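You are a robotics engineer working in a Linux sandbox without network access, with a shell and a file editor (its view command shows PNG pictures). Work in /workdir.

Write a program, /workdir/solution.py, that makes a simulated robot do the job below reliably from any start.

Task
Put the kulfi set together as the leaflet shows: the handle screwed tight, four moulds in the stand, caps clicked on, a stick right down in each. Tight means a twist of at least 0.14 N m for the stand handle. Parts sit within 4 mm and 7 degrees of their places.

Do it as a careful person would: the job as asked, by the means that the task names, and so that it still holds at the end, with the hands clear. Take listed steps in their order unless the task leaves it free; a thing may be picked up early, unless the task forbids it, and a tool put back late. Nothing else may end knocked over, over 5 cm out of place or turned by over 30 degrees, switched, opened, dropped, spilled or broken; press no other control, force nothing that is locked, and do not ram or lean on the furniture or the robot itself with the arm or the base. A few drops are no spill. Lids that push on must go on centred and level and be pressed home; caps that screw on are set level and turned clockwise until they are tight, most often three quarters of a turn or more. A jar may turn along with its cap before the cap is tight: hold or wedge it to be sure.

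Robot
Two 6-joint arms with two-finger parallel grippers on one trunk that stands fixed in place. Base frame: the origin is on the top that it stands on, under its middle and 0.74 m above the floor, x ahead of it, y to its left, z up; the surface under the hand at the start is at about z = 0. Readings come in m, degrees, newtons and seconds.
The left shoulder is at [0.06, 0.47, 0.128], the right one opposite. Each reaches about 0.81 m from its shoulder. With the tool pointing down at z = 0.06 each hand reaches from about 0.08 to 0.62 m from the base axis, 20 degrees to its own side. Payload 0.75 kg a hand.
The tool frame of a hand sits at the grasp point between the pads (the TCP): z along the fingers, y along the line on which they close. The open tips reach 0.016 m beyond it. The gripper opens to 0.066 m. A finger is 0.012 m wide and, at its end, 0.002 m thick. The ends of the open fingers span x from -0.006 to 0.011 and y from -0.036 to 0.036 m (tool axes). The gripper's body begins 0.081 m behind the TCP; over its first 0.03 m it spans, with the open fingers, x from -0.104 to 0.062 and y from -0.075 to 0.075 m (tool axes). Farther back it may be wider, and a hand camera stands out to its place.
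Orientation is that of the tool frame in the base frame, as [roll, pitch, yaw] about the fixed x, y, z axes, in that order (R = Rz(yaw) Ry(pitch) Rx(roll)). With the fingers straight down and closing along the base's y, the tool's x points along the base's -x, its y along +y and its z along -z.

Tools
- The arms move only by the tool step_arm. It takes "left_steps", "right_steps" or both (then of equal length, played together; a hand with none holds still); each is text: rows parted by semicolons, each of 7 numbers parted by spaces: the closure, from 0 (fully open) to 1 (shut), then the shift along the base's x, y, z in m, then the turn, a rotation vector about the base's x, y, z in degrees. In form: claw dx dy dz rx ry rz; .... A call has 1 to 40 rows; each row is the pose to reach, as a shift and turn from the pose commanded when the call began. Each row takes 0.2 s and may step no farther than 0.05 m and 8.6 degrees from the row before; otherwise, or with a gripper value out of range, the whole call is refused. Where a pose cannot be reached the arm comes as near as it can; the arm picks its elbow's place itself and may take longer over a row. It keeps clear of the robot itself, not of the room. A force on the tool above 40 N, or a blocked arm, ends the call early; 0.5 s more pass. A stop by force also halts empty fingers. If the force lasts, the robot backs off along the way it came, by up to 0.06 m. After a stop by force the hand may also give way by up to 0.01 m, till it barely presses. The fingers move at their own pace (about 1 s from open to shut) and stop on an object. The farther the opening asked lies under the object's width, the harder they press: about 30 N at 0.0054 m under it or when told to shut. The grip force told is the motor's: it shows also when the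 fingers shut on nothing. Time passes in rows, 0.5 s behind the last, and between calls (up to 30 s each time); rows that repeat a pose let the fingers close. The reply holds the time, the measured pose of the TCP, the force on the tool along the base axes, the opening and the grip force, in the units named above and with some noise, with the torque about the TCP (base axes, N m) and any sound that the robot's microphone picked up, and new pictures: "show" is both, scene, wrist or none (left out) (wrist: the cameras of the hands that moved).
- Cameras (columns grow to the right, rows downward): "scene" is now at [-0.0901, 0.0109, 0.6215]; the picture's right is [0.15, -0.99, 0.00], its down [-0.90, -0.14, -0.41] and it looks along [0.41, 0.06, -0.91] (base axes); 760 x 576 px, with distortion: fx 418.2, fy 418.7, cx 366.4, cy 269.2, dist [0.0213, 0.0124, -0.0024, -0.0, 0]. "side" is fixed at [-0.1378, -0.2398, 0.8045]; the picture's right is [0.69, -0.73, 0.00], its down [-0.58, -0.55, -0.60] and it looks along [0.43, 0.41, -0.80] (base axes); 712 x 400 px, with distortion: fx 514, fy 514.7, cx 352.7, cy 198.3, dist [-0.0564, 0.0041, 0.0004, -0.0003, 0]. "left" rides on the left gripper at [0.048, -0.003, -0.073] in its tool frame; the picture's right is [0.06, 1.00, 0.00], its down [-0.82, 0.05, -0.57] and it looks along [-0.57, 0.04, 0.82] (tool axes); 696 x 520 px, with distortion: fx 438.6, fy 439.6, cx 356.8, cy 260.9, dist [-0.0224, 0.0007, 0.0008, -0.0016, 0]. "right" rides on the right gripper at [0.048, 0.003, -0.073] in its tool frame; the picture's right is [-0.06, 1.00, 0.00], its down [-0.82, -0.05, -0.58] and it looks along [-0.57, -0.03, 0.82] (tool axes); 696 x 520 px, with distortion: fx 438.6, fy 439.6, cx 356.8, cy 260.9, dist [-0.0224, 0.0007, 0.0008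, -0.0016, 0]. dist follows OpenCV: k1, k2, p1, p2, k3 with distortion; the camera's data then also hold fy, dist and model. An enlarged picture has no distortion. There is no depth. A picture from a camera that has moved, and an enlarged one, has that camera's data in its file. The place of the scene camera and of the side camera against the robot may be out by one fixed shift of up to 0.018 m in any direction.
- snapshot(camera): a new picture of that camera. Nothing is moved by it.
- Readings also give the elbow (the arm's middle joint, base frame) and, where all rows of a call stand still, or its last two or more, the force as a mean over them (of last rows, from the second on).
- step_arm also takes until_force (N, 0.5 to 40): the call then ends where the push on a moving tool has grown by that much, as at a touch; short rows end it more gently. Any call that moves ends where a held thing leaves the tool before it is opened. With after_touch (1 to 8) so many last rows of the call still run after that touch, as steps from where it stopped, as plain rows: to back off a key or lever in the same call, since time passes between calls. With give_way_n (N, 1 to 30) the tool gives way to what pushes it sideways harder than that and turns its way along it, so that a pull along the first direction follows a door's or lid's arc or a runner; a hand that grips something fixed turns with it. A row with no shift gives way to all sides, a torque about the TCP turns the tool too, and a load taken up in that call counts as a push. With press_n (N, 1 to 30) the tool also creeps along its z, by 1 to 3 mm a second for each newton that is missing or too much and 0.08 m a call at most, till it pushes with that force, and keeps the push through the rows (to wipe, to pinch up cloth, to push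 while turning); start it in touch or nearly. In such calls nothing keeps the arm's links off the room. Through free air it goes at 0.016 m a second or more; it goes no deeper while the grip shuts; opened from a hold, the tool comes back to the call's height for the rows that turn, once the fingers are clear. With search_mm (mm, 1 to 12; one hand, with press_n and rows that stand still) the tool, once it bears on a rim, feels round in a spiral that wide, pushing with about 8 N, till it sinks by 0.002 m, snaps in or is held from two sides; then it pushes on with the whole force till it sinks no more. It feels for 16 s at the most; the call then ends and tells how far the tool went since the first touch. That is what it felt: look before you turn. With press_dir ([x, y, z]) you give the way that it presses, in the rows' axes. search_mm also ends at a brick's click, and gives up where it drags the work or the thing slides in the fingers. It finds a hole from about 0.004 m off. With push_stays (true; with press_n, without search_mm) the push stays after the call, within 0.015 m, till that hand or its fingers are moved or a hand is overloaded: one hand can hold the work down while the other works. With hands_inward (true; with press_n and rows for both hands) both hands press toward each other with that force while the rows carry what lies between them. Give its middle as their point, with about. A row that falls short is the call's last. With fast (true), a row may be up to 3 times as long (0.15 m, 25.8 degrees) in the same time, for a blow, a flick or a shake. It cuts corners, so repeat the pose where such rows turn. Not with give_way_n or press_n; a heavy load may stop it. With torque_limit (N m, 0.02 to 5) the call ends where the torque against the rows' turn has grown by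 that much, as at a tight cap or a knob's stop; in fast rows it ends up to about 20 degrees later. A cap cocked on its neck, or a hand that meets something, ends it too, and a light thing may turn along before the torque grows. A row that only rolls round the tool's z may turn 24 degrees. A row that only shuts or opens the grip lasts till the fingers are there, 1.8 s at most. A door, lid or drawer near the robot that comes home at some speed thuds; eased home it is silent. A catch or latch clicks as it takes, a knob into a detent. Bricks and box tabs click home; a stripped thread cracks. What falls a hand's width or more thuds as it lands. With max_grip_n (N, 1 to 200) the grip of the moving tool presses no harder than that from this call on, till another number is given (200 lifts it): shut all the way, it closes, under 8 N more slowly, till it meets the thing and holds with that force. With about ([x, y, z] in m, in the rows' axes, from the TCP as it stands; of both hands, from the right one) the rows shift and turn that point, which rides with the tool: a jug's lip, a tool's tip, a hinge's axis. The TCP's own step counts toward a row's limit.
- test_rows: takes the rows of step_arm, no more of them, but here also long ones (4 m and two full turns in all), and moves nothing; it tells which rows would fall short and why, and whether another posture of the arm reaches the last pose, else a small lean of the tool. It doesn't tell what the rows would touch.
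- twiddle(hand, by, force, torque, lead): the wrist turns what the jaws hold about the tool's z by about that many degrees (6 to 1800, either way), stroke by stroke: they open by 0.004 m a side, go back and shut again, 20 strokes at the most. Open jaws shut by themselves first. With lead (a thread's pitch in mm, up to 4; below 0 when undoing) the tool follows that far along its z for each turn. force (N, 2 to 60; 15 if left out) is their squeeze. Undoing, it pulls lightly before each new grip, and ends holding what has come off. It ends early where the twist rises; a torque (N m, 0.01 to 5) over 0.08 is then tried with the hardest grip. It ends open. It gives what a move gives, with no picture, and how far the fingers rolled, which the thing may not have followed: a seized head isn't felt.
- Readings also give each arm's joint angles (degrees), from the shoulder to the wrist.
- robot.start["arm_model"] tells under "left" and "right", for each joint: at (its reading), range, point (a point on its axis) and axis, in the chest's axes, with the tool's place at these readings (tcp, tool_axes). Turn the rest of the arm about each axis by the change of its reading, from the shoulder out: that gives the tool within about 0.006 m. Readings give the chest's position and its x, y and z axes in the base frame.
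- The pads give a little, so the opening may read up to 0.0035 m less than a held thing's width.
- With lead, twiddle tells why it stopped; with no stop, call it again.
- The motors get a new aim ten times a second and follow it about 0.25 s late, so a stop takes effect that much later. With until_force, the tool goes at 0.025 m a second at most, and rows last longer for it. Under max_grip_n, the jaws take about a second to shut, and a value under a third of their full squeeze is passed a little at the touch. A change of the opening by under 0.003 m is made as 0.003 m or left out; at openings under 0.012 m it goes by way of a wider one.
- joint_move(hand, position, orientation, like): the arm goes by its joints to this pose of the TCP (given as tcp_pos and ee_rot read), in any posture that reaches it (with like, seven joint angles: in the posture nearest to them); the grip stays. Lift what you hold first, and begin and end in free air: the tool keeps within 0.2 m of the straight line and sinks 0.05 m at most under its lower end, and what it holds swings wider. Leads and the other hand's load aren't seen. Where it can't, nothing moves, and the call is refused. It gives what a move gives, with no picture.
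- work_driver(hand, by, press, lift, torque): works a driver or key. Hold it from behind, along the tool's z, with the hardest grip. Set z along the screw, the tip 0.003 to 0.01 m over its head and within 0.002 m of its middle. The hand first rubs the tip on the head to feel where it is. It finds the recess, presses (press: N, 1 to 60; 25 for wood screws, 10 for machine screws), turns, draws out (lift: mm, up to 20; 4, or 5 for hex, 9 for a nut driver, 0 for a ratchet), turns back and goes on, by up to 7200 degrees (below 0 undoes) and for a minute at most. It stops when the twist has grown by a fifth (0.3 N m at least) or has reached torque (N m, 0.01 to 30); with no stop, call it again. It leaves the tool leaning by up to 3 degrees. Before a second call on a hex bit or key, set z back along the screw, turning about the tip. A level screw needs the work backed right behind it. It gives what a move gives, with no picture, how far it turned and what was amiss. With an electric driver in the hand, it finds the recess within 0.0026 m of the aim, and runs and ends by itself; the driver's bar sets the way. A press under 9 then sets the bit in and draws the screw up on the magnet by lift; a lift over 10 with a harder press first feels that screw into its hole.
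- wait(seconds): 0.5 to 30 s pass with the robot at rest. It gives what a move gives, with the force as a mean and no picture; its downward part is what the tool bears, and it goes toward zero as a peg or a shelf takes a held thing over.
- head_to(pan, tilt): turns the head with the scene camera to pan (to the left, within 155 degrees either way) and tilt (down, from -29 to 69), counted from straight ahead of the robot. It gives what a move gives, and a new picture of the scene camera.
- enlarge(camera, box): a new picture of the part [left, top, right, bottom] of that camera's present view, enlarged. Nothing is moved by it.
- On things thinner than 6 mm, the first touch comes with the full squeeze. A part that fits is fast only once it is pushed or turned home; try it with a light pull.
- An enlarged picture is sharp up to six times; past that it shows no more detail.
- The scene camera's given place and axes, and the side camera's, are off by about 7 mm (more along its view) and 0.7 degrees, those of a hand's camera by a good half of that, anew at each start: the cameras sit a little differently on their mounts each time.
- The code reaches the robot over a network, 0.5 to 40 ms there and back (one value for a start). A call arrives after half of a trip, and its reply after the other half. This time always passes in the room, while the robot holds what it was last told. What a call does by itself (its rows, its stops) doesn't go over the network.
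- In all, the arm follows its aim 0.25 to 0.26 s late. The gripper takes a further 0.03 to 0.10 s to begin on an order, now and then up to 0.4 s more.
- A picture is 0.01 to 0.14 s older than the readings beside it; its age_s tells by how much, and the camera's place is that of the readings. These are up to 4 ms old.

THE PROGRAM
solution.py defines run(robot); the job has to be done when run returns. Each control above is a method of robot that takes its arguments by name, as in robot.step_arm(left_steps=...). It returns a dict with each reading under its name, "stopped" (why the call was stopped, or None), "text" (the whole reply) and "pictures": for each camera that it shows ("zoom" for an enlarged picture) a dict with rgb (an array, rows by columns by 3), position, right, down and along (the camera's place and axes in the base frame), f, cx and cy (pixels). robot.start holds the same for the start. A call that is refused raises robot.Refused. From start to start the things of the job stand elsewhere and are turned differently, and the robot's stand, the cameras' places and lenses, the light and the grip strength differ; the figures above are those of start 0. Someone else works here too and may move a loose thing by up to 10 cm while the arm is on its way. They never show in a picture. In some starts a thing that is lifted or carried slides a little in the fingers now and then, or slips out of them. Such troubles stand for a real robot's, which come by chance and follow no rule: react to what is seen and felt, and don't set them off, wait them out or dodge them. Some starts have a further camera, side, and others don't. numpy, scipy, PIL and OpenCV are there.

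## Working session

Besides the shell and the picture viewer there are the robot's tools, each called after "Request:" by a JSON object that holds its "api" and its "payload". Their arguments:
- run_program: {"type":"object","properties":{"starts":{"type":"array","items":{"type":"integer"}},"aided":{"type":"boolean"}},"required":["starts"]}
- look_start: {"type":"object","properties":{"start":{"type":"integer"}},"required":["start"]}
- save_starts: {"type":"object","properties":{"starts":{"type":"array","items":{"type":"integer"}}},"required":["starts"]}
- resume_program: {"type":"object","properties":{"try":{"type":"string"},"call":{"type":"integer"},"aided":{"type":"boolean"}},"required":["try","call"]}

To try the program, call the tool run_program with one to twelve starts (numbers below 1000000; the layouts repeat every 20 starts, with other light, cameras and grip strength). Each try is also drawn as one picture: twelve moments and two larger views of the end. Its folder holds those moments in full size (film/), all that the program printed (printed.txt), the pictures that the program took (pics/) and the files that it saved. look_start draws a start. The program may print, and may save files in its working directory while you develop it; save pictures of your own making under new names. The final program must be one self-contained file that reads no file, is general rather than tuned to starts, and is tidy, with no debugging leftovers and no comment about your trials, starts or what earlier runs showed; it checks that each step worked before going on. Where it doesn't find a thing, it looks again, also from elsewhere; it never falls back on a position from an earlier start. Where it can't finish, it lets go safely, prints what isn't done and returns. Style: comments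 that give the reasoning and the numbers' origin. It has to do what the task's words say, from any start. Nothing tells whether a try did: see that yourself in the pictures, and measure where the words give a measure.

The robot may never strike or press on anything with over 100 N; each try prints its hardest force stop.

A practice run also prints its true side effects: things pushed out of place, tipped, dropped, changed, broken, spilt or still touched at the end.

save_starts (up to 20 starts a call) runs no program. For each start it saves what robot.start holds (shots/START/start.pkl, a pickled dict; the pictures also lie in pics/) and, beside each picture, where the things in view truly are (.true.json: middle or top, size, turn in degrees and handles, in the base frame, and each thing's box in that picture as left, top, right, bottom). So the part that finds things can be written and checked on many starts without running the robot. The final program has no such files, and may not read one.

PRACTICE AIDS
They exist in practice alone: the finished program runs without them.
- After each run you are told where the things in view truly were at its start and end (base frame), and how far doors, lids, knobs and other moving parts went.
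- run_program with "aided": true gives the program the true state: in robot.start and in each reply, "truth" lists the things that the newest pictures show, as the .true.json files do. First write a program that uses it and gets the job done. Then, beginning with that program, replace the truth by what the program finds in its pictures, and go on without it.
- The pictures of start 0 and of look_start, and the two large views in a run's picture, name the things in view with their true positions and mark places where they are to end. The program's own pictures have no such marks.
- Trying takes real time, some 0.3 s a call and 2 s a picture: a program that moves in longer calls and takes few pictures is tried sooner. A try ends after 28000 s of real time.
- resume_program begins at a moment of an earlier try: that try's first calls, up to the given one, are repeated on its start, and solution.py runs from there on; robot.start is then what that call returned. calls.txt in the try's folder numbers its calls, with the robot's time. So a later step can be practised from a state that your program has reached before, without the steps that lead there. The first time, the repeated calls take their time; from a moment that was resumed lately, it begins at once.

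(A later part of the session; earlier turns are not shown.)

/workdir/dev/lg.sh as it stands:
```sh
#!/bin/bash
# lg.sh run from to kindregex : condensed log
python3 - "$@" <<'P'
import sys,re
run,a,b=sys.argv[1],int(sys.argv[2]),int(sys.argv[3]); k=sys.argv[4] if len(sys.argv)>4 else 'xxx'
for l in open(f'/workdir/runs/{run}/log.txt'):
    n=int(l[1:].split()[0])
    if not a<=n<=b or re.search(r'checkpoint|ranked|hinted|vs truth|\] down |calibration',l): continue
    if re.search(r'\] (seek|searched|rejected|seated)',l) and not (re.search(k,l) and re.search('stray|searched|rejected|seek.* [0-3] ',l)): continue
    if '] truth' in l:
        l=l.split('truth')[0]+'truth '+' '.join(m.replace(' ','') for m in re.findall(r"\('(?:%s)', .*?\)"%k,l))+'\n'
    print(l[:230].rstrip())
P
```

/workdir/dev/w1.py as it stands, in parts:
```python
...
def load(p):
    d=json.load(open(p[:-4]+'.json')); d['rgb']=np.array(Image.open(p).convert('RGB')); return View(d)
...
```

```bash
cd /workdir && sed -n '310,323p' runs/035_start285/detail.txt | cut -c1-170; ls runs/035_start285/ck_* | tr '\n' ' '; python3 - <<'E'
import pickle
f=open('runs/035_start285/all.pkl','rb'); n=0
while True:
    try: name,k,r=pickle.load(f)
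    except EOFError: break
    n+=1
    if n in (310,311,314,316,317,318,327,330,359,380): print(n,name,r.get('left_joint angles'))
E
dev/lg.sh 035_start286 560 625 'mould|cap|stand' | head -60
```

```text
310 491.5 enlarge {'camera': 'scene', 'box': [486, 274, 760, 481]}  
311 491.5 snapshot {'camera': 'scene'}  
312 506.0 step_arm {'left_steps': 32}  [0.2258, 0.4225, 0.1571] [0.6, -0.7, 3.2] [-0.09, 0.1, 0.06] 0.0 []
313 507.9 step_arm {'left_steps': 3}  [0.2259, 0.423, 0.1554] [-0.8, -0.3, 1.6] [-0.03, 0.0, 0.0] 0.066 []
314 507.9 snapshot {'camera': 'left'}  
315 507.9 snapshot {'camera': 'scene'}  
316 537.1 step_arm {'left_steps': 34}  [0.2973, 0.5291, 0.2822] [-0.6, 1.1, 4.4] [-0.05, 0.08, 0.05] 0.066 []
317 537.8 joint_move {'hand': 'left', 'position': [0.29770941714158977, 0.5292220829744793, 0.28690365720679717], 'orientation': [179.9950738222169, 2.2370445366529856, -
318 537.8 enlarge {'camera': 'scene', 'box': [0, 95, 274, 302]}  
319 537.8 enlarge {'camera': 'scene', 'box': [0, 274, 274, 481]}  
320 537.8 enlarge {'camera': 'scene', 'box': [243, 95, 517, 302]}  
321 537.8 enlarge {'camera': 'scene', 'box': [243, 274, 517, 481]}  
322 537.8 enlarge {'camera': 'scene', 'box': [486, 95, 760, 302]}  
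323 537.8 enlarge {'camera': 'scene', 'box': [486, 274, 760, 481]}  
runs/035_start285/ck_123.pkl runs/035_start285/ck_228.pkl runs/035_start285/ck_237.pkl runs/035_start285/ck_260.pkl runs/035_start285/ck_287.pkl runs/035_start285/ck_311.pkl runs/035_start285/ck_324.pkl runs/035_start285/ck_332.pkl runs/035_start285/ck_356.pkl runs/035_start285/ck_369.pkl runs/035_start285/ck_376.pkl runs/035_start285/ck_390.pkl runs/035_start285/ck_397.pkl runs/035_start285/ck_411.pkl runs/035_start285/ck_418.pkl runs/035_start285/ck_431.pkl runs/035_start285/ck_438.pkl runs/035_start285/ck_451.pkl runs/035_start285/ck_458.pkl runs/035_start285/ck_472.pkl runs/035_start285/ck_479.pkl runs/035_start285/ck_492.pkl runs/035_start285/ck_499.pkl runs/035_start285/ck_67.pkl runs/035_start285/ck_90.pkl 310 enlarge None
311 snapshot None
314 snapshot None
316 step_arm [-13.9, -21.6, 0.0, 101.4, -0.1, 99.0, 3.3]
317 joint_move [-13.9, -21.5, 0.0, 101.4, 0.0, 99.0, 3.2]
318 enlarge None
327 snapshot None
330 step_arm [165.1, -29.7, 0.0, 132.6, -17.7, 93.6, 163.8]
359 snapshot None
380 snapshot None
[564 965s] press 12 [-0.8  1.7  0.8]mm [ 0.5 -0.3 -0.4]deg None [] [1.6, -0.5, 11.4]
[565 966s] press 16 [-1.1  2.3  0.5]mm [ 0.6 -0.3 -0.5]deg None [] [-2.7, 1.3, 12.3]
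[566 967s] press 20 [-0.9  2.3  0.3]mm [ 0.6 -0.3 -0.6]deg None [] [3.1, -3.7, 17.7]
[567 968s] press 24 [-0.5  3.  -1. ]mm [ 0.8 -0.5 -0.5]deg None ['heard: snap'] [3.9, -2.8, 20.7]
[569 971s] PLAN cap 11.0 (330.2,-35.4,22.5) z(-0.2,-13.3,-0.97) right 135 (125.5,100.5,23.8) z(-28.6,49.6,0.00)
[574 997s] sight cap 0.63 [-0.7  1.2 -1.1]mm [ 0.2 -0.1  0.4]deg
[576 999s] sight cap 0.59 [ 0.  -0.1  1.1]mm [ 0.6 -0.   0.1]deg
[579 1004s] gripped cap 0.0462 [-0.3  1.1  1. ]mm [-0.1  0.1  0.1]deg
[583 1009s] in hand cap 0.74 [-2.1 -0.6  2.1]mm [-1.4 27.4  2.2]deg 0.0459
[585 1021s] in hand cap 0.81 [0. 0. 0.]mm [-0.  -0.   0.1]deg 0.0459
[589 1027s] landed [ 1.  -2.9 -0.4]mm [-0.9 -0.4 -0.5]deg
[592 1030s] sight cap 0.81 [-8.7 -5.5 -1.7]mm [0.7 0.4 0.4]deg
[592 1030s] PLAN cap 2.2 (117.8,92.0,21.7) z(-28.6,49.6,-0.00) left 50 0
[598 1052s] sight cap 0.75 [ 2.4  3.3 -1.9]mm [-0.1 -0.1  0.2]deg
[600 1054s] sight cap 0.76 [0.1 0.6 0. ]mm [0.1 0.  0.1]deg
[603 1058s] gripped cap 0.0462 [ 0.4 -0.7  0.7]mm [-0.3  0.1  0.5]deg
[605 1060s] in hand cap 0.81 [0.6 0.1 0.1]mm [-0.3 -0.   0.3]deg 0.0462
[608 1077s] in hand cap 0.81 [ 0. -0. -0.]mm [-0.  -0.1  0. ]deg 0.0462
[609 1077s] sight mould 0.47 [-3.   5.4  0.9]mm [0.1 0.1 0. ]deg
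[609 1077s] TROUBLE the mould is not where it was
[610 1077s] truth ('stand',[320,65,32],0,-113.0) ('mould',[300,113,51],21,161.0) ('mould',[339,17,51],23,6.0) ('mould',[272,48,52],25,-115.0) ('mould',[367,84,51],16,170.0) ('cap',[303,97,93],21,-142.0) ('cap',[337,35,93],23,42.0)
[620 1087s] TROUBLE the stand is not to be seen
[621 1087s] truth ('stand',[320,65,32],0,-113.0) ('mould',[300,113,51],21,161.0) ('mould',[339,17,51],23,6.0) ('mould',[272,48,52],25,-115.0) ('mould',[367,84,51],16,170.0) ('cap',[303,97,93],21,-142.0) ('cap',[337,35,93],23,42.0)
```

```bash
cd /workdir && dev/lg.sh 035_start286 436 563 'mould|cap|stand' | cut -c1-260 | head -70; sed -n '567,610p' runs/035_start286/detail.txt | cut -c1-170; ls runs/035_start286/ov | awk -F_ '$1>=560' | head -50
```

```text
[437 765s] in hand cap 0.68 [-0.2 -0.2  0.3]mm [ 0.2 -0.1 -0.1]deg 0.0459
[437 765s] DROP cap (271.0,-151.5,49.1) z(-0.1,-0.1,1.00)
[439 769s] TROUBLE drill
[440 769s] truth ('stand',[320,57,32],0,-117.0) ('mould',[305,106,48],0,153.0) ('mould',[337,8,48],0,8.0) ('mould',[270,41,48],0,-107.0) ('mould',[370,74,48],0,154.0) ('cap',[217,-95,15],0,-90.0) ('cap',[279,-151,15],0,-88.0) ('ca
[449 777s] seek cap (330.6,-35.3,21.8) z(0.1,-13.1,-0.97) None stray
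[456 795s] examined cap 0.8 (330.6,-35.3,21.8) z(0.1,-13.1,-0.97) (330.2,-35.4,22.5) z(-0.2,-13.3,-0.97) [ 0.3302 -0.0379  0.0118]
[457 795s] truth ('stand',[320,57,32],0,-117.0) ('mould',[305,106,48],0,153.0) ('mould',[337,8,48],0,8.0) ('mould',[270,41,48],0,-107.0) ('mould',[370,74,48],0,154.0) ('cap',[217,-95,15],0,-90.0) ('cap',[279,-151,15],0,-88.0) ('ca
[457 795s] PLAN cap 1.8 (270.3,-150.7,4.9) z(-1.6,0.8,1.00) right 20 3
[460 813s] sight cap 0.72 [ 0.9 -0.4 -1.4]mm [1.1 1.3 0.3]deg
[462 816s] sight cap 0.66 [ 0.  -0.2  0. ]mm [0.1 0.3 0.1]deg
[465 820s] gripped cap 0.0455 [ 0.4 -1.1  0.3]mm [-0.4 -0.1 -0.4]deg
[467 822s] in hand cap 0.68 [-1.1 -0.1  0.3]mm [ 0.2 -0.4 -0.1]deg 0.0455
[469 828s] in hand cap 0.75 [ 0.2  0.  -0.1]mm [-0.  0.  0.]deg 0.0455
[470 828s] sight mould 0.81 [ 0.7 -2.1 -0.3]mm [-0.2 -0.3 -0. ]deg
[475 834s] landed [-2.   0.3  2.9]mm [ 0.2  0.7 -0.1]deg
[478 838s] sight cap 0.74 [ 1.8 -0.5 -0.9]mm [-0.  -0.5 -0. ]deg
[478 838s] placed [-0.4 -0.1  2. ]mm [ -0.4   0.5 159.7]deg
[481 842s] sight cap 0.77 [ 0.  -1.5  1.8]mm [-0.2 -0.2  0.1]deg
[483 844s] sight cap 0.74 [-0.1 -0.  -0.4]mm [-0.   0.   0.1]deg
[488 850s] press 12 [-0.6 -0.7  0.7]mm [-0.4 -0.4  0.5]deg None [] [5.4, 5.9, 11.8]
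[489 851s] press 16 [-0.9 -1.1  0.5]mm [-0.4 -0.4  0.6]deg None [] [0.6, 0.9, 13.0]
[490 852s] press 20 [-0.9 -1.5  0.4]mm [-0.5 -0.4  0.5]deg None [] [3.0, 3.8, 17.4]
[491 853s] press 24 [-1.4 -1.6 -0.6]mm [-0.6 -0.5  0.9]deg None ['heard: snap'] [3.8, 6.9, 19.6]
[493 856s] PLAN cap 1.9 (394.3,-149.1,4.5) z(-2.6,0.2,1.00) right 20 2
[496 867s] sight cap 0.63 [ 0.9 -0.4 -0.4]mm [ 0.4  2.4 -0.2]deg
[498 869s] sight cap 0.62 [-0.1 -0.   0.3]mm [0.2 0.3 0.1]deg
[503 875s] gripped cap 0.0466 [0.7 0.6 0. ]mm [0.2 0.  0. ]deg
[505 877s] in hand cap 0.68 [ 0.5 -0.1  0.5]mm [ 0.2  0.1 -0.1]deg 0.0466
[507 882s] in hand cap 0.75 [ 0.1  0.  -0.1]mm [-0.  0.  0.]deg 0.0466
[508 882s] sight mould 0.73 [-1.5 -1.3  0.7]mm [0.  0.1 0. ]deg
[513 889s] landed [-0.9 -1.5  2. ]mm [-0.1  0.4  0. ]deg
[516 892s] sight cap 0.75 [ 3.2  3.5 -0.9]mm [ 0.2 -0.6  0. ]deg
[516 892s] placed [2.2 2.  1.1]mm [ 0.  -0.2 90. ]deg
[521 910s] sight cap 0.75 [-0.2  0.1  0.3]mm [-0.2 -0.1 -0. ]deg
[523 911s] sight cap 0.72 [0.4 0.3 0.1]mm [0.1 0.  0. ]deg
[526 915s] press 12 [0.8 0.5 0.8]mm [-0.2 -0.   0.4]deg None [] [0.7, -3.5, 12.5]
[527 916s] press 16 [0.4 0.1 0.5]mm [-0.3  0.1  0.3]deg None [] [1.5, -4.5, 16.7]
[528 917s] press 20 [-0.5  0.8 -0.5]mm [-0.2  0.4  0.5]deg None ['heard: snap'] [1.0, -2.0, 16.1]
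[530 920s] PLAN cap 2.5 (208.2,-95.0,3.8) z(-0.6,0.1,1.00) left 20 1
[533 927s] sight cap 0.74 [-1.5  0.5 -1.6]mm [0.1 0.5 0.1]deg
[535 928s] sight cap 0.68 [ 0.4  0.2 -0.2]mm [ 0.3 -0.   0.1]deg
[541 936s] gripped cap 0.0459 [ 0.4  0.6 -0.4]mm [-0.2 -0.5 -0.6]deg
[543 938s] in hand cap 0.72 [-0.3  0.1 -0.3]mm [ 0.2 -0.1 -0.1]deg 0.0459
[545 944s] in hand cap 0.78 [ 0.2 -0.1 -0.3]mm [ 0.1 -0.  -0.1]deg 0.0459
[546 944s] sight mould 0.78 [0.1 0.7 0.5]mm [ 0.3 -0.1  0. ]deg
[550 949s] landed [-1.4  2.2  1.3]mm [ 0.7 -0.  -0.6]deg
[553 953s] sight cap 0.76 [ 0.3 -1.4  0. ]mm [-0.8 -0.2 -0.2]deg
[553 953s] placed [-1.1  1.1  1.3]mm [ -0.   -0.1 -31.1]deg
[556 957s] sight cap 0.75 [-1.3  1.5  1.4]mm [ 0.4 -0.4 -0. ]deg
[558 958s] sight cap 0.71 [-0.2  0.   0.2]mm [ 0.1  0.2 -0. ]deg
567 968.5 step_arm {'left_steps': 3}  [0.3028, 0.1038, 0.1153] [3.9, -2.8, 20.7] [0.02, 0.15, -0.16] 0.0266 ['heard: snap']
568 969.5 step_arm {'left_steps': 2}  [0.3021, 0.1034, 0.1165] [0.3, -0.4, -0.5] [-0.06, -0.17, 0.03] 0.0266 []
569 971.2 step_arm {'left_steps': 6}  [0.3135, 0.125, 0.1589] [0.5, 0.2, -4.6] [-0.04, -0.14, -0.02] 0.0266 []
570 985.0 step_arm {'right_steps': 3}  [0.3, -0.5299, 0.281] [0.1, -0.2, 0.0] [-0.02, 0.0, 0.02] 0.0607 []
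571 990.9 step_arm {'left_steps': 26}  [0.3037, 0.5318, 0.2745] [5.6, 1.6, 3.1] [-0.06, -0.11, -0.1] 0.0266 []
572 991.6 joint_move {'hand': 'left', 'position': [0.3042962495077607, 0.5318684928851583, 0.279444185565288], 'orientation': [-178.22956065002168, 2.935196370737776, -16
573 997.2 step_arm {'right_steps': 25}  [0.3522, -0.0724, 0.0921] [-3.2, -4.3, 0.2] [-0.08, 0.03, 0.01] 0.0607 []
574 997.2 snapshot {'camera': 'right'}  
575 999.3 step_arm {'right_steps': 7}  [0.3485, -0.0498, 0.0464] [-6.0, -6.1, 0.3] [-0.09, 0.07, 0.04] 0.0607 []
576 999.3 snapshot {'camera': 'right'}  
577 1000.7 step_arm {'right_steps': 3}  [0.3464, -0.0418, 0.0386] [-5.2, -5.4, 2.4] [-0.09, 0.05, 0.03] 0.0607 []
578 1002.1 step_arm {'right_steps': 4}  [0.345, -0.037, 0.0302] [-5.5, -6.0, 1.9] [-0.04, -0.03, 0.17] 0.0607 []
579 1003.6 step_arm {'right_steps': 3}  [0.3447, -0.0358, 0.0308] [-4.8, -6.0, 0.9] [0.02, -0.03, 0.0] 0.0462 []
580 1005.4 step_arm {'right_steps': 6}  [0.3423, -0.0294, 0.0648] [1.0, -0.3, -10.4] [0.01, -0.08, -0.01] 0.0462 []
581 1007.1 step_arm {'right_steps': 6}  [0.34, -0.0161, 0.103] [0.8, 1.2, -11.8] [0.03, -0.06, -0.05] 0.0459 []
582 1008.7 step_arm {'right_steps': 5}  [0.3437, -0.0099, 0.1456] [1.3, -0.8, -5.3] [0.08, -0.05, 0.02] 0.0459 []
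583 1008.7 snapshot {'camera': 'right'}  
584 1021.1 step_arm {'right_steps': 37}  [0.133, 0.1069, 0.0811] [-0.6, 1.4, 3.6] [-0.12, 0.03, -0.07] 0.0459 []
585 1021.1 snapshot {'camera': 'right'}  
586 1023.2 step_arm {'right_steps': 7}  [0.133, 0.1064, 0.0474] [1.2, 1.1, 3.7] [-0.09, -0.01, -0.06] 0.0459 []
587 1024.5 step_arm {'right_steps': 4}  [0.1338, 0.1064, 0.0358] [1.0, 0.7, 3.0] [-0.1, 0.04, -0.08] 0.0459 []
588 1025.7 step_arm {'right_steps': 3}  [0.134, 0.1036, 0.0333] [-0.8, -4.4, 2.4] [0.13, 0.01, 0.05] 0.0459 []
589 1026.6 step_arm {'right_steps': 2}  [0.1345, 0.1039, 0.0333] [0.5, 2.4, -1.3] [0.1, 0.03, 0.07] 0.0459 []
590 1028.1 step_arm {'right_steps': 3}  [0.1347, 0.1037, 0.0336] [0.9, -1.8, -2.3] [0.09, 0.01, 0.02] 0.0607 []
591 1030.3 step_arm {'right_steps': 8}  [0.1427, 0.0879, 0.1005] [0.7, 2.3, -4.2] [0.09, -0.04, 0.02] 0.0607 []
592 1030.3 snapshot {'camera': 'right'}  
593 1032.8 step_arm {'left_steps': 3}  [0.3045, 0.5323, 0.2754] [2.6, 0.8, 2.1] [-0.12, 0.07, -0.05] 0.0607 []
594 1040.7 step_arm {'right_steps': 36}  [0.2981, -0.5296, 0.28] [6.3, -0.8, 3.6] [0.04, -0.08, -0.08] 0.0607 []
595 1041.5 joint_move {'hand': 'right', 'position': [0.29864790075421055, -0.5296808045080178, 0.28475162896620815], 'orientation': [176.6430143177259, 2.7915013047232935
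596 1050.1 step_arm {'left_steps': 40}  [0.1658, 0.158, 0.1008] [0.4, -0.3, 2.7] [0.03, 0.03, 0.19] 0.0607 []
597 1052.0 step_arm {'left_steps': 7}  [0.0719, 0.1435, 0.073] [-0.8, -1.9, 1.8] [-0.04, 0.05, 0.19] 0.0607 []
598 1052.0 snapshot {'camera': 'left'}  
599 1053.9 step_arm {'left_steps': 6}  [0.093, 0.1223, 0.0364] [-0.1, 6.2, 2.0] [0.07, -0.07, 0.05] 0.0607 []
600 1053.9 snapshot {'camera': 'left'}  
601 1055.5 step_arm {'left_steps': 4}  [0.1008, 0.1177, 0.0264] [-0.4, 6.8, 3.7] [0.04, -0.1, 0.03] 0.0607 []
602 1056.8 step_arm {'left_steps': 4}  [0.1042, 0.1126, 0.0195] [0.1, 6.7, 2.8] [0.04, 0.13, -0.1] 0.0607 []
603 1058.2 step_arm {'left_steps': 3}  [0.1051, 0.112, 0.0196] [-0.5, 4.9, 1.2] [-0.03, -0.02, 0.13] 0.0462 []
604 1060.0 step_arm {'left_steps': 6}  [0.105, 0.1106, 0.0635] [-0.8, 0.5, -6.2] [-0.07, 0.07, 0.03] 0.0462 []
605 1060.0 snapshot {'camera': 'left'}  
606 1069.5 step_arm {'left_steps': 40}  [0.3342, 0.494, 0.2424] [0.2, -0.3, -4.9] [0.05, -0.1, -0.11] 0.0462 []
607 1077.4 step_arm {'left_steps': 37}  [0.3737, 0.0753, 0.1433] [-7.5, 4.7, 0.8] [0.1, 0.06, -0.02] 0.0462 []
608 1077.4 snapshot {'camera': 'left'}  
609 1077.4 snapshot {'camera': 'left'}  
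610 1077.4 snapshot {'camera': 'scene'}  
0574_216a_cap_63.jpg
0574_217a_cap_63.jpg
0576_218a_cap_59.jpg
0576_219a_cap_58.jpg
0583_220a_cap_17.jpg
0583_221a_cap_39.jpg
0583_222a_cap_28.jpg
0583_223a_cap_45.jpg
0583_224a_cap_19.jpg
0583_225a_cap_32.jpg
0583_226a_cap_42.jpg
0583_227a_cap_50.jpg
0583_228a_cap_39.jpg
0583_229a_cap_42.jpg
0583_230a_cap_19.jpg
0583_231a_cap_31.jpg
0583_232a_cap_20.jpg
0583_233a_cap_28.jpg
0583_234a_cap_31.jpg
0583_235a_cap_26.jpg
0583_236a_cap_24.jpg
0583_237a_cap_42.jpg
0583_238a_cap_34.jpg
0583_239a_cap_33.jpg
0583_240a_cap_37.jpg
0583_241a_cap_38.jpg
0583_242a_cap_27.jpg
0583_243a_cap_28.jpg
0583_244a_cap_29.jpg
0583_245a_cap_31.jpg
0583_246a_cap_28.jpg
0583_247a_cap_30.jpg
0583_248a_cap_25.jpg
0583_249a_cap_48.jpg
0583_250a_cap_58.jpg
0583_251a_cap_50.jpg
0583_252a_cap_32.jpg
0583_253a_cap_25.jpg
0583_254a_cap_27.jpg
0583_255a_cap_28.jpg
0583_256a_cap_28.jpg
0583_257a_cap_34.jpg
0583_258a_cap_36.jpg
0583_259a_cap_33.jpg
0583_260a_cap_28.jpg
0583_261a_cap_45.jpg
0583_262a_cap_19.jpg
0583_263a_cap_40.jpg
0583_264a_cap_34.jpg
0583_265a_cap_34.jpg
```

```bash
cd /workdir && cp -r src src_v7 && sed -n 1,546p src/p1_base.py
```

```text
"""Puts the kulfi set together in the leaflet's order: handle, four moulds, four caps, four sticks.

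The cameras give no depth, so each thing is a known shape whose edges are fitted to the pictures.
The arms' readings are some millimetres and degrees out, so the arms and the head are first
calibrated on the stand; after that each grip and each insertion is aimed from a close look.
Every step is checked by sight, touch or sound. A check that fails raises Trouble, upon which the
hands are cleared, the table is looked over again, and the work goes on from what is seen there.
"""
import collections
import copy
import itertools

import cv2
import numpy as np
from scipy.optimize import least_squares
from scipy.sparse.csgraph import dijkstra
from scipy.spatial.distance import cdist
from scipy.spatial.transform import Rotation

MM = 1e-3
DEG = np.pi / 180
X, Y, Z = np.eye(3)


class Trouble(Exception):
    """A step did not work out: the scene has to be looked at afresh."""


def first(item):
    return item[0]


def second(item):
    return item[1]


# ---------------------------------------------------------------------------------------------
# Poses: 4 x 4 matrices; small differences between them as (shift, rotation vector), base axes
# ---------------------------------------------------------------------------------------------

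def rot(vector):
    return cv2.Rodrigues(np.asarray(vector, float))[0]


def pose(R=None, p=(0, 0, 0)):
    T = np.eye(4)
    if R is not None:
        T[:3, :3] = R
    T[:3, 3] = p
    return T


def shift(p):
    return pose(None, p)


def lifted(T, height):
    return shift(height * Z) @ T


def spin(angle):
    return pose(rot(angle * Z))


def inv(T):
    return pose(T[:3, :3].T, -T[:3, :3].T @ T[:3, 3])


def place(T, points):
    """Points moved by a pose, or one point moved by each of many poses."""
    return np.asarray(points) @ np.swapaxes(T[..., :3, :3], -1, -2) + T[..., :3, 3]


def nudge(T, step):
    return pose(rot(step[3:]) @ T[:3, :3], T[:3, 3] + step[:3])


def gap(A, B):
    """The step that nudges pose A onto pose B."""
    return np.r_[B[:3, 3] - A[:3, 3], Rotation.from_matrix(B[:3, :3] @ A[:3, :3].T).as_rotvec()]


def turned_about(point, vector):
    return shift(point) @ pose(rot(vector)) @ shift(-point)


def unit(v):
    return v / (np.linalg.norm(v, axis=-1, keepdims=True) + 1e-12)


def angle_between(a, b):
    return np.arccos(np.clip(unit(a) @ unit(b), -1, 1))


def swing(a, b):
    """The shortest rotation that takes direction a to direction b."""
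    return rot(unit(np.cross(a, b)) * angle_between(a, b))


def heading_of(v):
    return np.arctan2(v[1], v[0])


def on_table(T):
    """The same place and turn, but level and on the table top."""
    return shift(T[:3, 3] * (1, 1, 0)) @ spin(heading_of(T[:3, 0]))


def hand_axes(heading, tilt):
    """Fingers down but for a lean towards the heading; they close level, the camera is behind."""
    return rot(heading * Z) @ rot(-tilt * Y) @ np.diag([-1.0, 1.0, -1.0])


def belief(across, along, tilt, twist, R=np.eye(3), pivot=np.zeros(3)):
    """Information matrix of a pose that is known to these tolerances about the z axis of R.

    The shifts are those of the pivot, a point given from the pose's origin in base axes.
    """
    at_pivot = np.eye(6)
    at_pivot[:3, 3:] = np.cross(np.eye(3), pivot).T
    axes = np.kron(np.eye(2), R.T) @ at_pivot
    return axes.T @ np.diag(np.array([across, across, along, tilt, tilt, twist]) ** -2.0) @ axes


# ---------------------------------------------------------------------------------------------
# Shapes
# ---------------------------------------------------------------------------------------------

RIM, SIDE = 1, 2    # a profile's corner shows as a circle; the band after it shows as an outline


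def outside(*excess):
    """Distance to a box or cylinder, from how far a point lies beyond it along each of its axes."""
    excess = np.array(excess)
    return np.linalg.norm(np.maximum(excess, 0), axis=0) + np.minimum(excess.max(axis=0), 0)


class Turned:
    """A body made of solids of revolution, each (x, y, profile of (radius, height, flags)) in mm.

    `bulk` is a few cylinders (x, y, radius, bottom, top) round it, for keeping clear of it.
    """

    def __init__(self, solids, bulk):
        self.solids = solids
        self.corners = np.array([(x, y, r, z) for x, y, row in solids for r, z, _ in row]) * MM
        self.flags = np.array([flag for _, _, row in solids for _, _, flag in row])
        ends = np.cumsum([len(row) for _, _, row in solids]) - 1
        self.bands = np.setdiff1d(np.arange(len(self.flags)), ends)
        self.bulk = np.array(bulk) * MM
        self.skin = np.array([(x + r * np.cos(a), y + r * np.sin(a), z) for x, y, r, bottom, top in self.bulk
                              for z in np.linspace(bottom, top, 2 + int((top - bottom) / (14 * MM)))
                              for a in np.linspace(0, 2 * np.pi, 3 + int(r / (2.5 * MM)), endpoint=False)])
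        self.height = self.corners[:, 3].max()
        self.middle = self.height / 2 * Z
        self.size = np.linalg.norm(self.skin - self.middle, axis=1).max()

    def distance(self, points):
        x, y, z = points.T[:, :, None]
        cx, cy, radius, bottom, top = self.bulk.T
        return outside(np.hypot(x - cx, y - cy) - radius, np.maximum(bottom - z, z - top)).min(axis=1)

    def edges(self, eye, step):
        """Points on the edges that show from the eye, and the edges' directions there."""
        points, tangents = [], []
        for x, y, r, z in self.corners[self.flags & RIM > 0]:
            a = np.linspace(0, 2 * np.pi, max(10, int(2 * np.pi * r / step)), endpoint=False)
            points.append(np.c_[x + r * np.cos(a), y + r * np.sin(a), np.full(len(a), z)])
            tangents.append(np.c_[-np.sin(a), np.cos(a), np.zeros(len(a))])
        for i in np.flatnonzero(self.flags & SIDE):
            (x, y, r0, z0), (_, _, r1, z1) = self.corners[i:i + 2]
            to_eye = eye[:2] - (x, y)
            cosine = (r0 + (r1 - r0) / (z1 - z0) * (eye[2] - z0)) / (np.hypot(*to_eye) + 1e-9)
            if abs(cosine) >= 1:
                continue
            count = max(2, int(abs(z1 - z0) / step))
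            for a in heading_of(to_eye) + np.arccos(cosine) * np.array([1, -1]):
                out = np.array([np.cos(a), np.sin(a), 0])
                line = (r1 - r0) * out + (z1 - z0) * Z
                points.append((x, y, z0) + r0 * out + np.outer(np.arange(0.5, count) / count, line))
                tangents.append(np.tile(unit(line), (count, 1)))
        points, tangents = np.concatenate(points), np.concatenate(tangents)
        shown = ~self.hides(eye, points)
        return points[shown], tangents[shown]

    def hides(self, eye, points):
        """Whether the ray from the eye meets one of the body's cones or flats before the point."""
        rays = unit(points - eye)
        reach = np.linalg.norm(points - eye, axis=1)[:, None] - 0.4 * MM
        dx, dy, dz = rays.T[:, :, None]
        x, y, r0, z0 = self.corners[self.bands].T
        r1, z1 = self.corners[self.bands + 1, 2:].T
        ox, oy, flat = eye[0] - x, eye[1] - y, z0 == z1
        with np.errstate(all='ignore'):
            t = (z0 - eye[2]) / dz
            r = np.hypot(ox + t * dx, oy + t * dy)
            hit = flat & ((r - r0) * (r - r1) <= 0) & (t > 0) & (t < reach)
            slope = (r1 - r0) / (z1 - z0)
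            r = r0 + slope * (eye[2] - z0)
            a = dx ** 2 + dy ** 2 - (slope * dz) ** 2
            b = ox * dx + oy * dy - r * slope * dz
            root = np.sqrt(b ** 2 - a * (ox ** 2 + oy ** 2 - r ** 2))
            for t in ((-b - root) / a, (-b + root) / a):
                z = eye[2] + t * dz
                hit |= ~flat & ((z - z0) * (z - z1) <= 0) & (t > 0) & (t < reach)
        return hit.any(axis=1)


class Wires:
    """A body known only by some straight edges, each a pair of points in mm."""

    def __init__(self, lines):
        self.lines = np.array(lines, float) * MM
        self.middle = self.lines.mean(axis=(0, 1))
        self.size = np.linalg.norm(self.lines - self.middle, axis=2).max()

    def edges(self, eye, step):
        points, tangents = [], []
        for a, b in self.lines:
            count = max(4, int(np.linalg.norm(b - a) / step))
            points.append(a + np.outer(np.arange(1, count) / count, b - a))
            tangents.append(np.tile(unit(b - a), (count - 1, 1)))
        return np.concatenate(points), np.concatenate(tangents)


class Furniture(Wires):
    """A thing that is only kept clear of: edges to find it by, and boxes (two corners, mm) round it.

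    The first box is its floor or body, the others stand on that.
    """

    def __init__(self, lines, boxes):
        super().__init__(lines)
        boxes = np.array(boxes) * MM
        self.low, self.high = boxes.min(axis=1), boxes.max(axis=1)
        self.boxes = np.array([list(itertools.product(*box.T)) for box in boxes])
        self.skin = np.concatenate(self.boxes)
        self.size = np.linalg.norm(self.skin - self.middle, axis=1).max()

    def distance(self, points):
        excess = np.maximum(self.low - points[:, None], points[:, None] - self.high)
        return outside(*np.moveaxis(excess, -1, 0)).min(axis=1)

    def hides(self, eye, points):
        """As for a turned body; a point that only just dips into a box is taken to rest on it."""
        rays = unit(points - eye)[:, None] + 1e-9
        a, b = (self.low - eye) / rays, (self.high - eye) / rays
        enter, leave = np.minimum(a, b).max(axis=2), np.maximum(a, b).min(axis=2)
        reach = np.linalg.norm(points - eye, axis=1)[:, None] - 6 * MM
        return ((0 < enter) & (enter < leave) & (enter < reach)).any(axis=1)


def frame_lines(x, y, z, corner=0):
    """The sides of a level rectangle with these half sizes, less its rounded corners."""
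    return np.array([[(-x + corner, side * y, z), (x - corner, side * y, z)] for side in (1, -1)]
                    + [[(side * x, -y + corner, z), (side * x, y - corner, z)] for side in (1, -1)], float)


def tray_with(x, y, lines, boxes):
    """A tray of these half sizes and what is built on it. Its floor is 4 mm thick, its rim 5 by 12 mm."""
    rims = ([[(-x, side * y, 0), (x, side * (y - 5), 12)] for side in (1, -1)]
            + [[(side * x, -y, 0), (side * (x - 5), y, 12)] for side in (1, -1)])
    return Furniture([*frame_lines(x, y, 1, 12), *frame_lines(x, y, 11, 12), *lines],
                     [[(-x, -y, 0), (x, y, 4)], *rims, *boxes])


# The parts' sizes, in mm, were measured by fitting these profiles to close pictures from many
# sides. Each part's z is its axis, pointing up once it is in its place, from z = 0 at its foot.
RINGS = [(51 * np.cos(a), 51 * np.sin(a)) for a in np.array([45, 135, 225, 315]) * DEG]
STAND = Turned(
    [(0, 0, [(75.7, 0, RIM), (75.7, 4, RIM), (9, 4, RIM | SIDE), (9, 50, 0), (13, 50, 0),
             (13, 54, RIM), (3, 54, SIDE), (3, 62, 0), (2, 63, RIM), (0, 63, 0)])]
    + [(x, y, [(18.1, 50, RIM), (22.3, 50, RIM), (22.3, 53.4, 0), (22, 54, RIM), (19.1, 54, RIM),
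               (18.1, 53.2, 0), (18.1, 50, 0)]) for x, y in RINGS]
    + [(x, y, [(17.6, 4, RIM), (17.6, 9, RIM), (15.8, 9, RIM), (12.8, 6, 0), (12.8, 4, RIM)])
       for x, y in RINGS],
    [(0, 0, 76, 0, 9), (0, 0, 13, 0, 54), (0, 0, 3, 54, 63)]
    + [(x * share, y * share, radius, 50, 54) for x, y in RINGS for share, radius in ((1, 22.3), (0.4, 6))])
HANDLE = Turned(
    [(0, 0, [(0, 0, 0), (9.5, 0, RIM | SIDE), (9.5, 11.6, RIM), (5, 16.2, RIM | SIDE), (5, 100, 0),
             (13.7, 103, RIM | SIDE), (13.7, 119, 0), (12.1, 121, RIM), (0, 121, 0)])],
    [(0, 0, 9.5, 0, 16), (0, 0, 5, 16, 100), (0, 0, 14, 100, 121)])
MOULD = Turned(
    [(0, 0, [(0, 0, 0), (11, 0, RIM | SIDE), (20, 74, SIDE), (20, 88, RIM), (19, 88, RIM),
             (19, 74, 0), (10.4, 4.4, 0), (0, 4.4, 0)])],
    [(0, 0, 14, 0, 24), (0, 0, 17, 24, 49), (0, 0, 20, 49, 88)])
CAP = Turned(
    [(0, 0, [(3.3, 11, RIM), (21, 11, 0), (21, 0, RIM), (23.8, 0, RIM | SIDE), (23.8, 12.9, 0),
             (22.9, 14, RIM), (7.7, 14, RIM | SIDE), (7.7, 22, RIM), (5.4, 22, RIM), (3.3, 15, 0),
             (3.3, 11, 0)])],
    [(0, 0, 24, 0, 14), (0, 0, 8, 14, 22)])
STICK = Turned(
    [(0, 0, [(0, 0, 0), (1.7, 0, RIM), (2.5, 1.5, SIDE), (2.5, 133.5, 0), (1.7, 135, RIM),
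             (0, 135, 0)])],
    [(0, 0, 2.5, 0, 135)])
# One tray carries a block with four holes for the sticks and a peg for the handle, the other a
# pair of cradles for each mould.
HOLES, PEG = [(x, -65) for x in (-95, -50, -5, 40)], (98, -65)
CRADLES = [(x, y) for x in (-64, 64) for y in (-40, 40)]
CAP_TRAY = tray_with(135, 115, frame_lines(87.5, 15.5, 36) + (-27.5, -65, 0),
                     [[(-115, -80.5, 0), (60, -49.5, 36)], [(95, -68, 0), (101, -62, 16)]])
MOULD_TRAY = tray_with(135, 95, [], [[(x + along - 3, y - half, 0), (x + along + 3, y + half, 26)]
                                     for x, y in CRADLES for along, half in ((-30.5, 25), (34.5, 32))])
# The leaflet is found by its outline and the lines between its drawings.
LEAFLET = Furniture([[(0, y, low), (0, y, high)] for y, low, high in (
    (-210, 0, 290), (210, 0, 290), (101, 7, 269), (0, 138, 269), (-101, 138, 269), (-50, 7, 138))]
    + [[(0, -202, z), (0, 202, z)] for z in (0, 138, 269)], [[(-2, -212, -5), (42, 212, 305)]])
SHAPES = {'leaflet': LEAFLET, 'cap tray': CAP_TRAY, 'mould tray': MOULD_TRAY,
          'stand': STAND, 'handle': HANDLE, 'mould': MOULD, 'cap': CAP, 'stick': STICK}
# Where the parts end up, in mm in the stand's frame, in the order of the leaflet's steps.
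SEATS = {'handle': [(0, 0, 54)], 'mould': [(x, y, 4) for x, y in RINGS],
         'cap': [(x, y, 82) for x, y in RINGS], 'stick': [(x, y, 8.4) for x, y in RINGS]}


def finger_corners(opening):
    """Corners of both fingers in the tool's frame, in mm: per finger its tip, waist and root.

    The tip and the waist were fitted to the hand cameras' pictures at several openings.
    """
    levels = [(15, -0.6, 9.3, 0, 1.4), (-25, -15.1, 17.3, 4, 19.3), (-50, -23, 23, 4, 24)]
    return np.array([[(x, side * (opening / 2 / MM - 0.4 + y), z) for z, x0, x1, y0, y1 in levels
                      for x in (x0, x1) for y in (y0, y1)] for side in (1, -1)])


def finger_edges(opening):
    """The fingers' outline as their own camera sees it."""
    return Wires([(f[a], f[b]) for f in finger_corners(opening) for a, b in [(3, 7), (0, 4), (0, 2)]])


class Part:
    """One thing of the set: where it is, and whether a hand holds it or it is in its place."""

    def __init__(self, kind, T):
        self.kind, self.shape, self.T = kind, SHAPES[kind], T
        self.arm = self.grip = None     # the arm that holds it, and how
        self.seat = None        # which of its kind's seats it has on the stand, once it is there
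        self.fast = False       # whether it is also screwed or clicked home, where that is needed
        self.stray = None       # until it has been seen from close by: the picture that showed it astray

    def centre(self):
        return place(self.T, self.shape.middle)

    def is_like(self, other):
        return (self.kind == other.kind and np.linalg.norm(self.centre() - other.centre()) < 8 * MM
                and abs(self.T[:3, 2] @ other.T[:3, 2]) > np.cos(12 * DEG))

    def sits_on(self, seat):
        """Whether it is in a seat of this pose. Until driven home, caps and handle rest 3 to 5 mm high."""
        off = self.centre() - place(seat, self.shape.middle)
        return np.hypot(*off[:2]) < 6 * MM and abs(off[2]) < 7 * MM and angle_between(self.T[:3, 2], Z) < 7 * DEG


# ---------------------------------------------------------------------------------------------
# Seeing: a shape's edges are drawn into a picture and slid onto the edges found there
# ---------------------------------------------------------------------------------------------

def in_sight(eye, points, parts):
    """Which of the points none of the parts hides from the eye."""
    shown, rays = np.ones(len(points), bool), unit(points - eye)
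    for part in parts:
        near = shown & (np.linalg.norm(np.cross(rays, part.centre() - eye), axis=1) < part.shape.size)
        if near.any():
            local = inv(part.T)
            shown[near] = ~part.shape.hides(place(local, eye), place(local, points[near]))
    return shown


class View:
    """A picture without its distortion, and the pose T of the camera that took it."""

    def __init__(self, picture, T=None):
        self.f = np.array([picture['f'], picture.get('fy', picture['f'])])
        self.c = np.array([picture['cx'], picture['cy']])
        self.size = np.array(picture['rgb'].shape[1::-1])
        rgb = picture['rgb']
        if 'dist' in picture:
            K = np.array([[self.f[0], 0, self.c[0]], [0, self.f[1], self.c[1]], [0, 0, 1]])
            maps = cv2.initUndistortRectifyMap(K, np.array(picture['dist'], float), None, K,
                                               tuple(map(int, self.size)), cv2.CV_32FC1)
            rgb = cv2.remap(rgb, *maps, cv2.INTER_CUBIC, borderMode=cv2.BORDER_REPLICATE)
        self.rgb = cv2.GaussianBlur(rgb.astype(np.float32), (0, 0), 0.6)
        self.T = camera_pose(picture) if T is None else T
        self.masked = np.zeros(rgb.shape[:2], bool)     # pixels hidden by the robot itself
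        self.changed = None                             # pixels that differ from an earlier picture
        self.maps = {}

    def pixels(self, points):
        local = place(inv(self.T), points)
        return local[..., :2] / np.maximum(local[..., 2:], 5 * MM) * self.f + self.c

    def rays(self, pixels):
        flat = (np.asarray(pixels) - self.c) / self.f
        return np.concatenate([flat, np.ones_like(flat[..., :1])], axis=-1) @ self.T[:3, :3].T

    def on_level(self, pixels, height):
        rays = self.rays(pixels)
        return self.T[:3, 3] + rays * (height - self.T[2, 3]) / rays[..., 2:]

    def pixel_size(self, point):
        return np.linalg.norm(point - self.T[:3, 3]) / self.f[0]

    def inside(self, pixels, border=4):
        return ((pixels > border) & (pixels < self.size - 1 - border)).all(axis=-1)

    def silhouette(self, points, margin=0):
        """The pixels that the convex body with these corners covers."""
        hull = cv2.convexHull(np.clip(self.pixels(points), -8000, 8000).astype(np.int32))
        covered = cv2.fillConvexPoly(np.zeros(self.masked.shape, np.uint8), hull, 1)
        return cv2.polylines(covered, [hull], True, 1, 2 * margin + 1) > 0

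    def at(self, image, points):
        columns, rows = self.pixels(points).astype(int).T
        return image[rows, columns]

    def shows(self, points, others):
        """Which points are in the picture, and hidden neither by the robot nor by the other parts."""
        shown = self.inside(self.pixels(points))
        shown[shown] = ~self.at(self.masked, points[shown])
        shown[shown] = in_sight(self.T[:3, 3], points[shown], others)
        return shown

    def outline(self, shape, T, others=(), spacing=4):
        """The shape's edge points that this picture shows, their pixels and the edges' normals."""
        step = spacing * self.pixel_size(place(T, shape.middle))
        points, tangents = shape.edges(place(inv(T), self.T[:3, 3]), step)
        points, tangents = place(T, points), tangents @ T[:3, :3].T
        pixels = self.pixels(points)
        along = (self.pixels(points + 0.1 * step * tangents) - pixels) / (0.1 * spacing)
        # A foreshortened edge keeps fewer of its points.
        kept = np.diff(np.linalg.norm(along, axis=1).clip(max=1).cumsum().round(), prepend=0) > 0
        kept[kept] = self.shows(points[kept], others)
        return points[kept], pixels[kept], unit(along[kept])[:, ::-1] * (1, -1)

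    def focused(self, region):
        """A copy with all edges blurred away but those in and near this region."""
        solid = (cv2.blur(region.astype(np.float32), (5, 5)) > 0.5).astype(np.float32)
        near = cv2.GaussianBlur(cv2.dilate(solid, np.ones((25, 25))), (0, 0), 3)
        view = copy.copy(self)
        view.rgb, view.maps = cv2.blendLinear(self.rgb, cv2.blur(self.rgb, (41, 41)), near, 1 - near), {}
        return view

    def match(self, pixels, normals, blur):
        """How far along each normal the picture's edge lies, and how sure that is (0 to 1).

        All edges within a few `blur` pixels get a vote, so none has to be chosen too early.
        """
        reach = max(3, 2.5 * blur) + 2
        offsets = np.arange(-reach, reach + 0.1, 0.5)
        profile = 0
        for aside in (-1.5, 0, 1.5):
            at = (pixels + aside * normals[:, ::-1] * (1, -1))[:, None] + offsets[:, None] * normals[:, None]
            profile += cv2.remap(self.rgb, at.astype(np.float32), None, cv2.INTER_LINEAR,
                                 borderMode=cv2.BORDER_REPLICATE) / 3
        slope = np.linalg.norm(profile[:, 2:] - profile[:, :-2], axis=2)
        a, b, c = slope[:, :-2], slope[:, 1:-1], slope[:, 2:]
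        peak = (b > a) & (b >= c)
        where = offsets[2:-2] + 0.25 * peak * (a - c) / np.minimum(a - 2 * b + c, -1e-6)
        # A slope of 8 grey levels a pixel counts half: the grain stays well under that.
        votes = peak * b ** 2 / (b ** 2 + 8 ** 2) * np.exp(-0.5 * (where / blur) ** 2)
        total = votes.sum(axis=1)
        return (votes * where).sum(axis=1) / (total + 1e-9), total / (total + 0.2)

    def edge_maps(self, shrink):
        """For eight directions, how much edge of that direction each pixel has over its surround."""
        if shrink not in self.maps:
            small = cv2.resize(self.rgb, None, fx=1 / shrink, fy=1 / shrink, interpolation=cv2.INTER_AREA)
            gx, gy = (cv2.Sobel(small, cv2.CV_32F, *order, scale=0.25) for order in ((1, 0), (0, 1)))
            xx, xy, yy = (gx * gx).sum(axis=2), (gx * gy).sum(axis=2), (gy * gy).sum(axis=2)
            self.maps[shrink] = []
            for a in np.arange(8) * np.pi / 8:
                share = np.cos(a) ** 2 * xx + np.sin(2 * a) * xy + np.sin(a) ** 2 * yy
                edge = (share / (xx + yy + 1e-6)) ** 4 * (xx + yy) / (xx + yy + 15 ** 2)
                edge = cv2.GaussianBlur(edge.astype(np.float32), (0, 0), 1)
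                self.maps[shrink].append(edge - cv2.GaussianBlur(edge, (0, 0), 6))
        return self.maps[shrink]


def camera_pose(picture):
    axes = np.array([picture['right'], picture['down'], picture['along']], float).T
    return pose(Rotation.from_matrix(axes).as_matrix(), picture['position'])


def slide(view, shape, guesses, reach, others=(), level=True, shrink=2):
    """Slides each guessed pose up to `reach` pixels to where it meets the most edges: merit and pose.

    A slid pose keeps its height if `level`, else it swings round the camera.
    """
    k = int(reach / shrink) + 1
    maps = [np.pad(edge, k + 1) for edge in view.edge_maps(shrink)]
    for T in guesses:
        _, pixels, normals = view.outline(shape, T, others, spacing=4 * shrink)
        if len(pixels) < 10:
            yield 0, T
            continue
        directions = np.round(np.arctan2(normals[:, 1], normals[:, 0]) * 8 / np.pi).astype(int) % 8
        total = np.zeros((2 * k + 1, 2 * k + 1), np.float32)
        for (u, v), d in zip(np.round((pixels + 0.5) / shrink + 0.5).astype(int), directions):
            total += maps[d][v:v + 2 * k + 1, u:u + 2 * k + 1]
        middle, eye = place(T, shape.middle), view.T[:3, 3]
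        pixel = view.pixels(middle) + (np.array(np.unravel_index(total.argmax(), total.shape)[::-1]) - k) * shrink
        if level:
            move = shift(view.on_level(pixel, middle[2]) - middle)
        else:
            move = shift(eye) @ pose(swing(middle - eye, view.rays(pixel))) @ shift(-eye)
        yield total.max() / np.sqrt(len(pixels)), move @ T     # what chance gives grows with the root


def search(*arguments, **options):
    """The slid poses, the best first."""
    return [T for _, T in sorted(slide(*arguments, **options), key=first, reverse=True)]


# A fitted pose, the share of its edge points that were found, and the number of these points.
Fit = collections.namedtuple('Fit', 'T share count')


def evidence(found, chance=0.45):
    """Edge points found beyond the share that chance gives, so a large fit beats a small, lucky one."""
    return (found.share - chance) * found.count


def fit(views, shape, T, trust, expected=None, others=(), blurs=(4, 3, 2, 1.5, 1, 1)):
    """Pulls pose T onto the pictures' edges.

    `trust` is the information matrix that holds it to the expected pose (T itself if not given).
    """
    expected = T if expected is None else expected
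    for blur in np.repeat(blurs, 2):
        H, g, weights = trust.copy(), trust @ gap(T, expected), []
        for view in views:
            points, pixels, normals = view.outline(shape, T, others)
            if len(points) < 5:
                continue
            miss, weight = view.match(pixels, normals, blur)
            local = place(inv(view.T), points)
            slant = -(normals * local[:, :2]).sum(axis=1) / local[:, 2]
            push = view.f[0] / local[:, 2:] * np.c_[normals, slant] @ view.T[:3, :3].T
            J = np.c_[push, np.cross(points - T[:3, 3], push)]
            weights.append(weight)
            weight = weight / (2 * blur) ** 2       # neighbouring points err together
            H += J.T @ (J * weight[:, None])
            g += J.T @ (weight * miss)
        if sum(map(len, weights)) < 15:
            return Fit(T, 0.0, 0)
        T, weights = nudge(T, np.linalg.solve(H, g)), np.concatenate(weights)
    return Fit(T, weights.mean(), len(weights))
```

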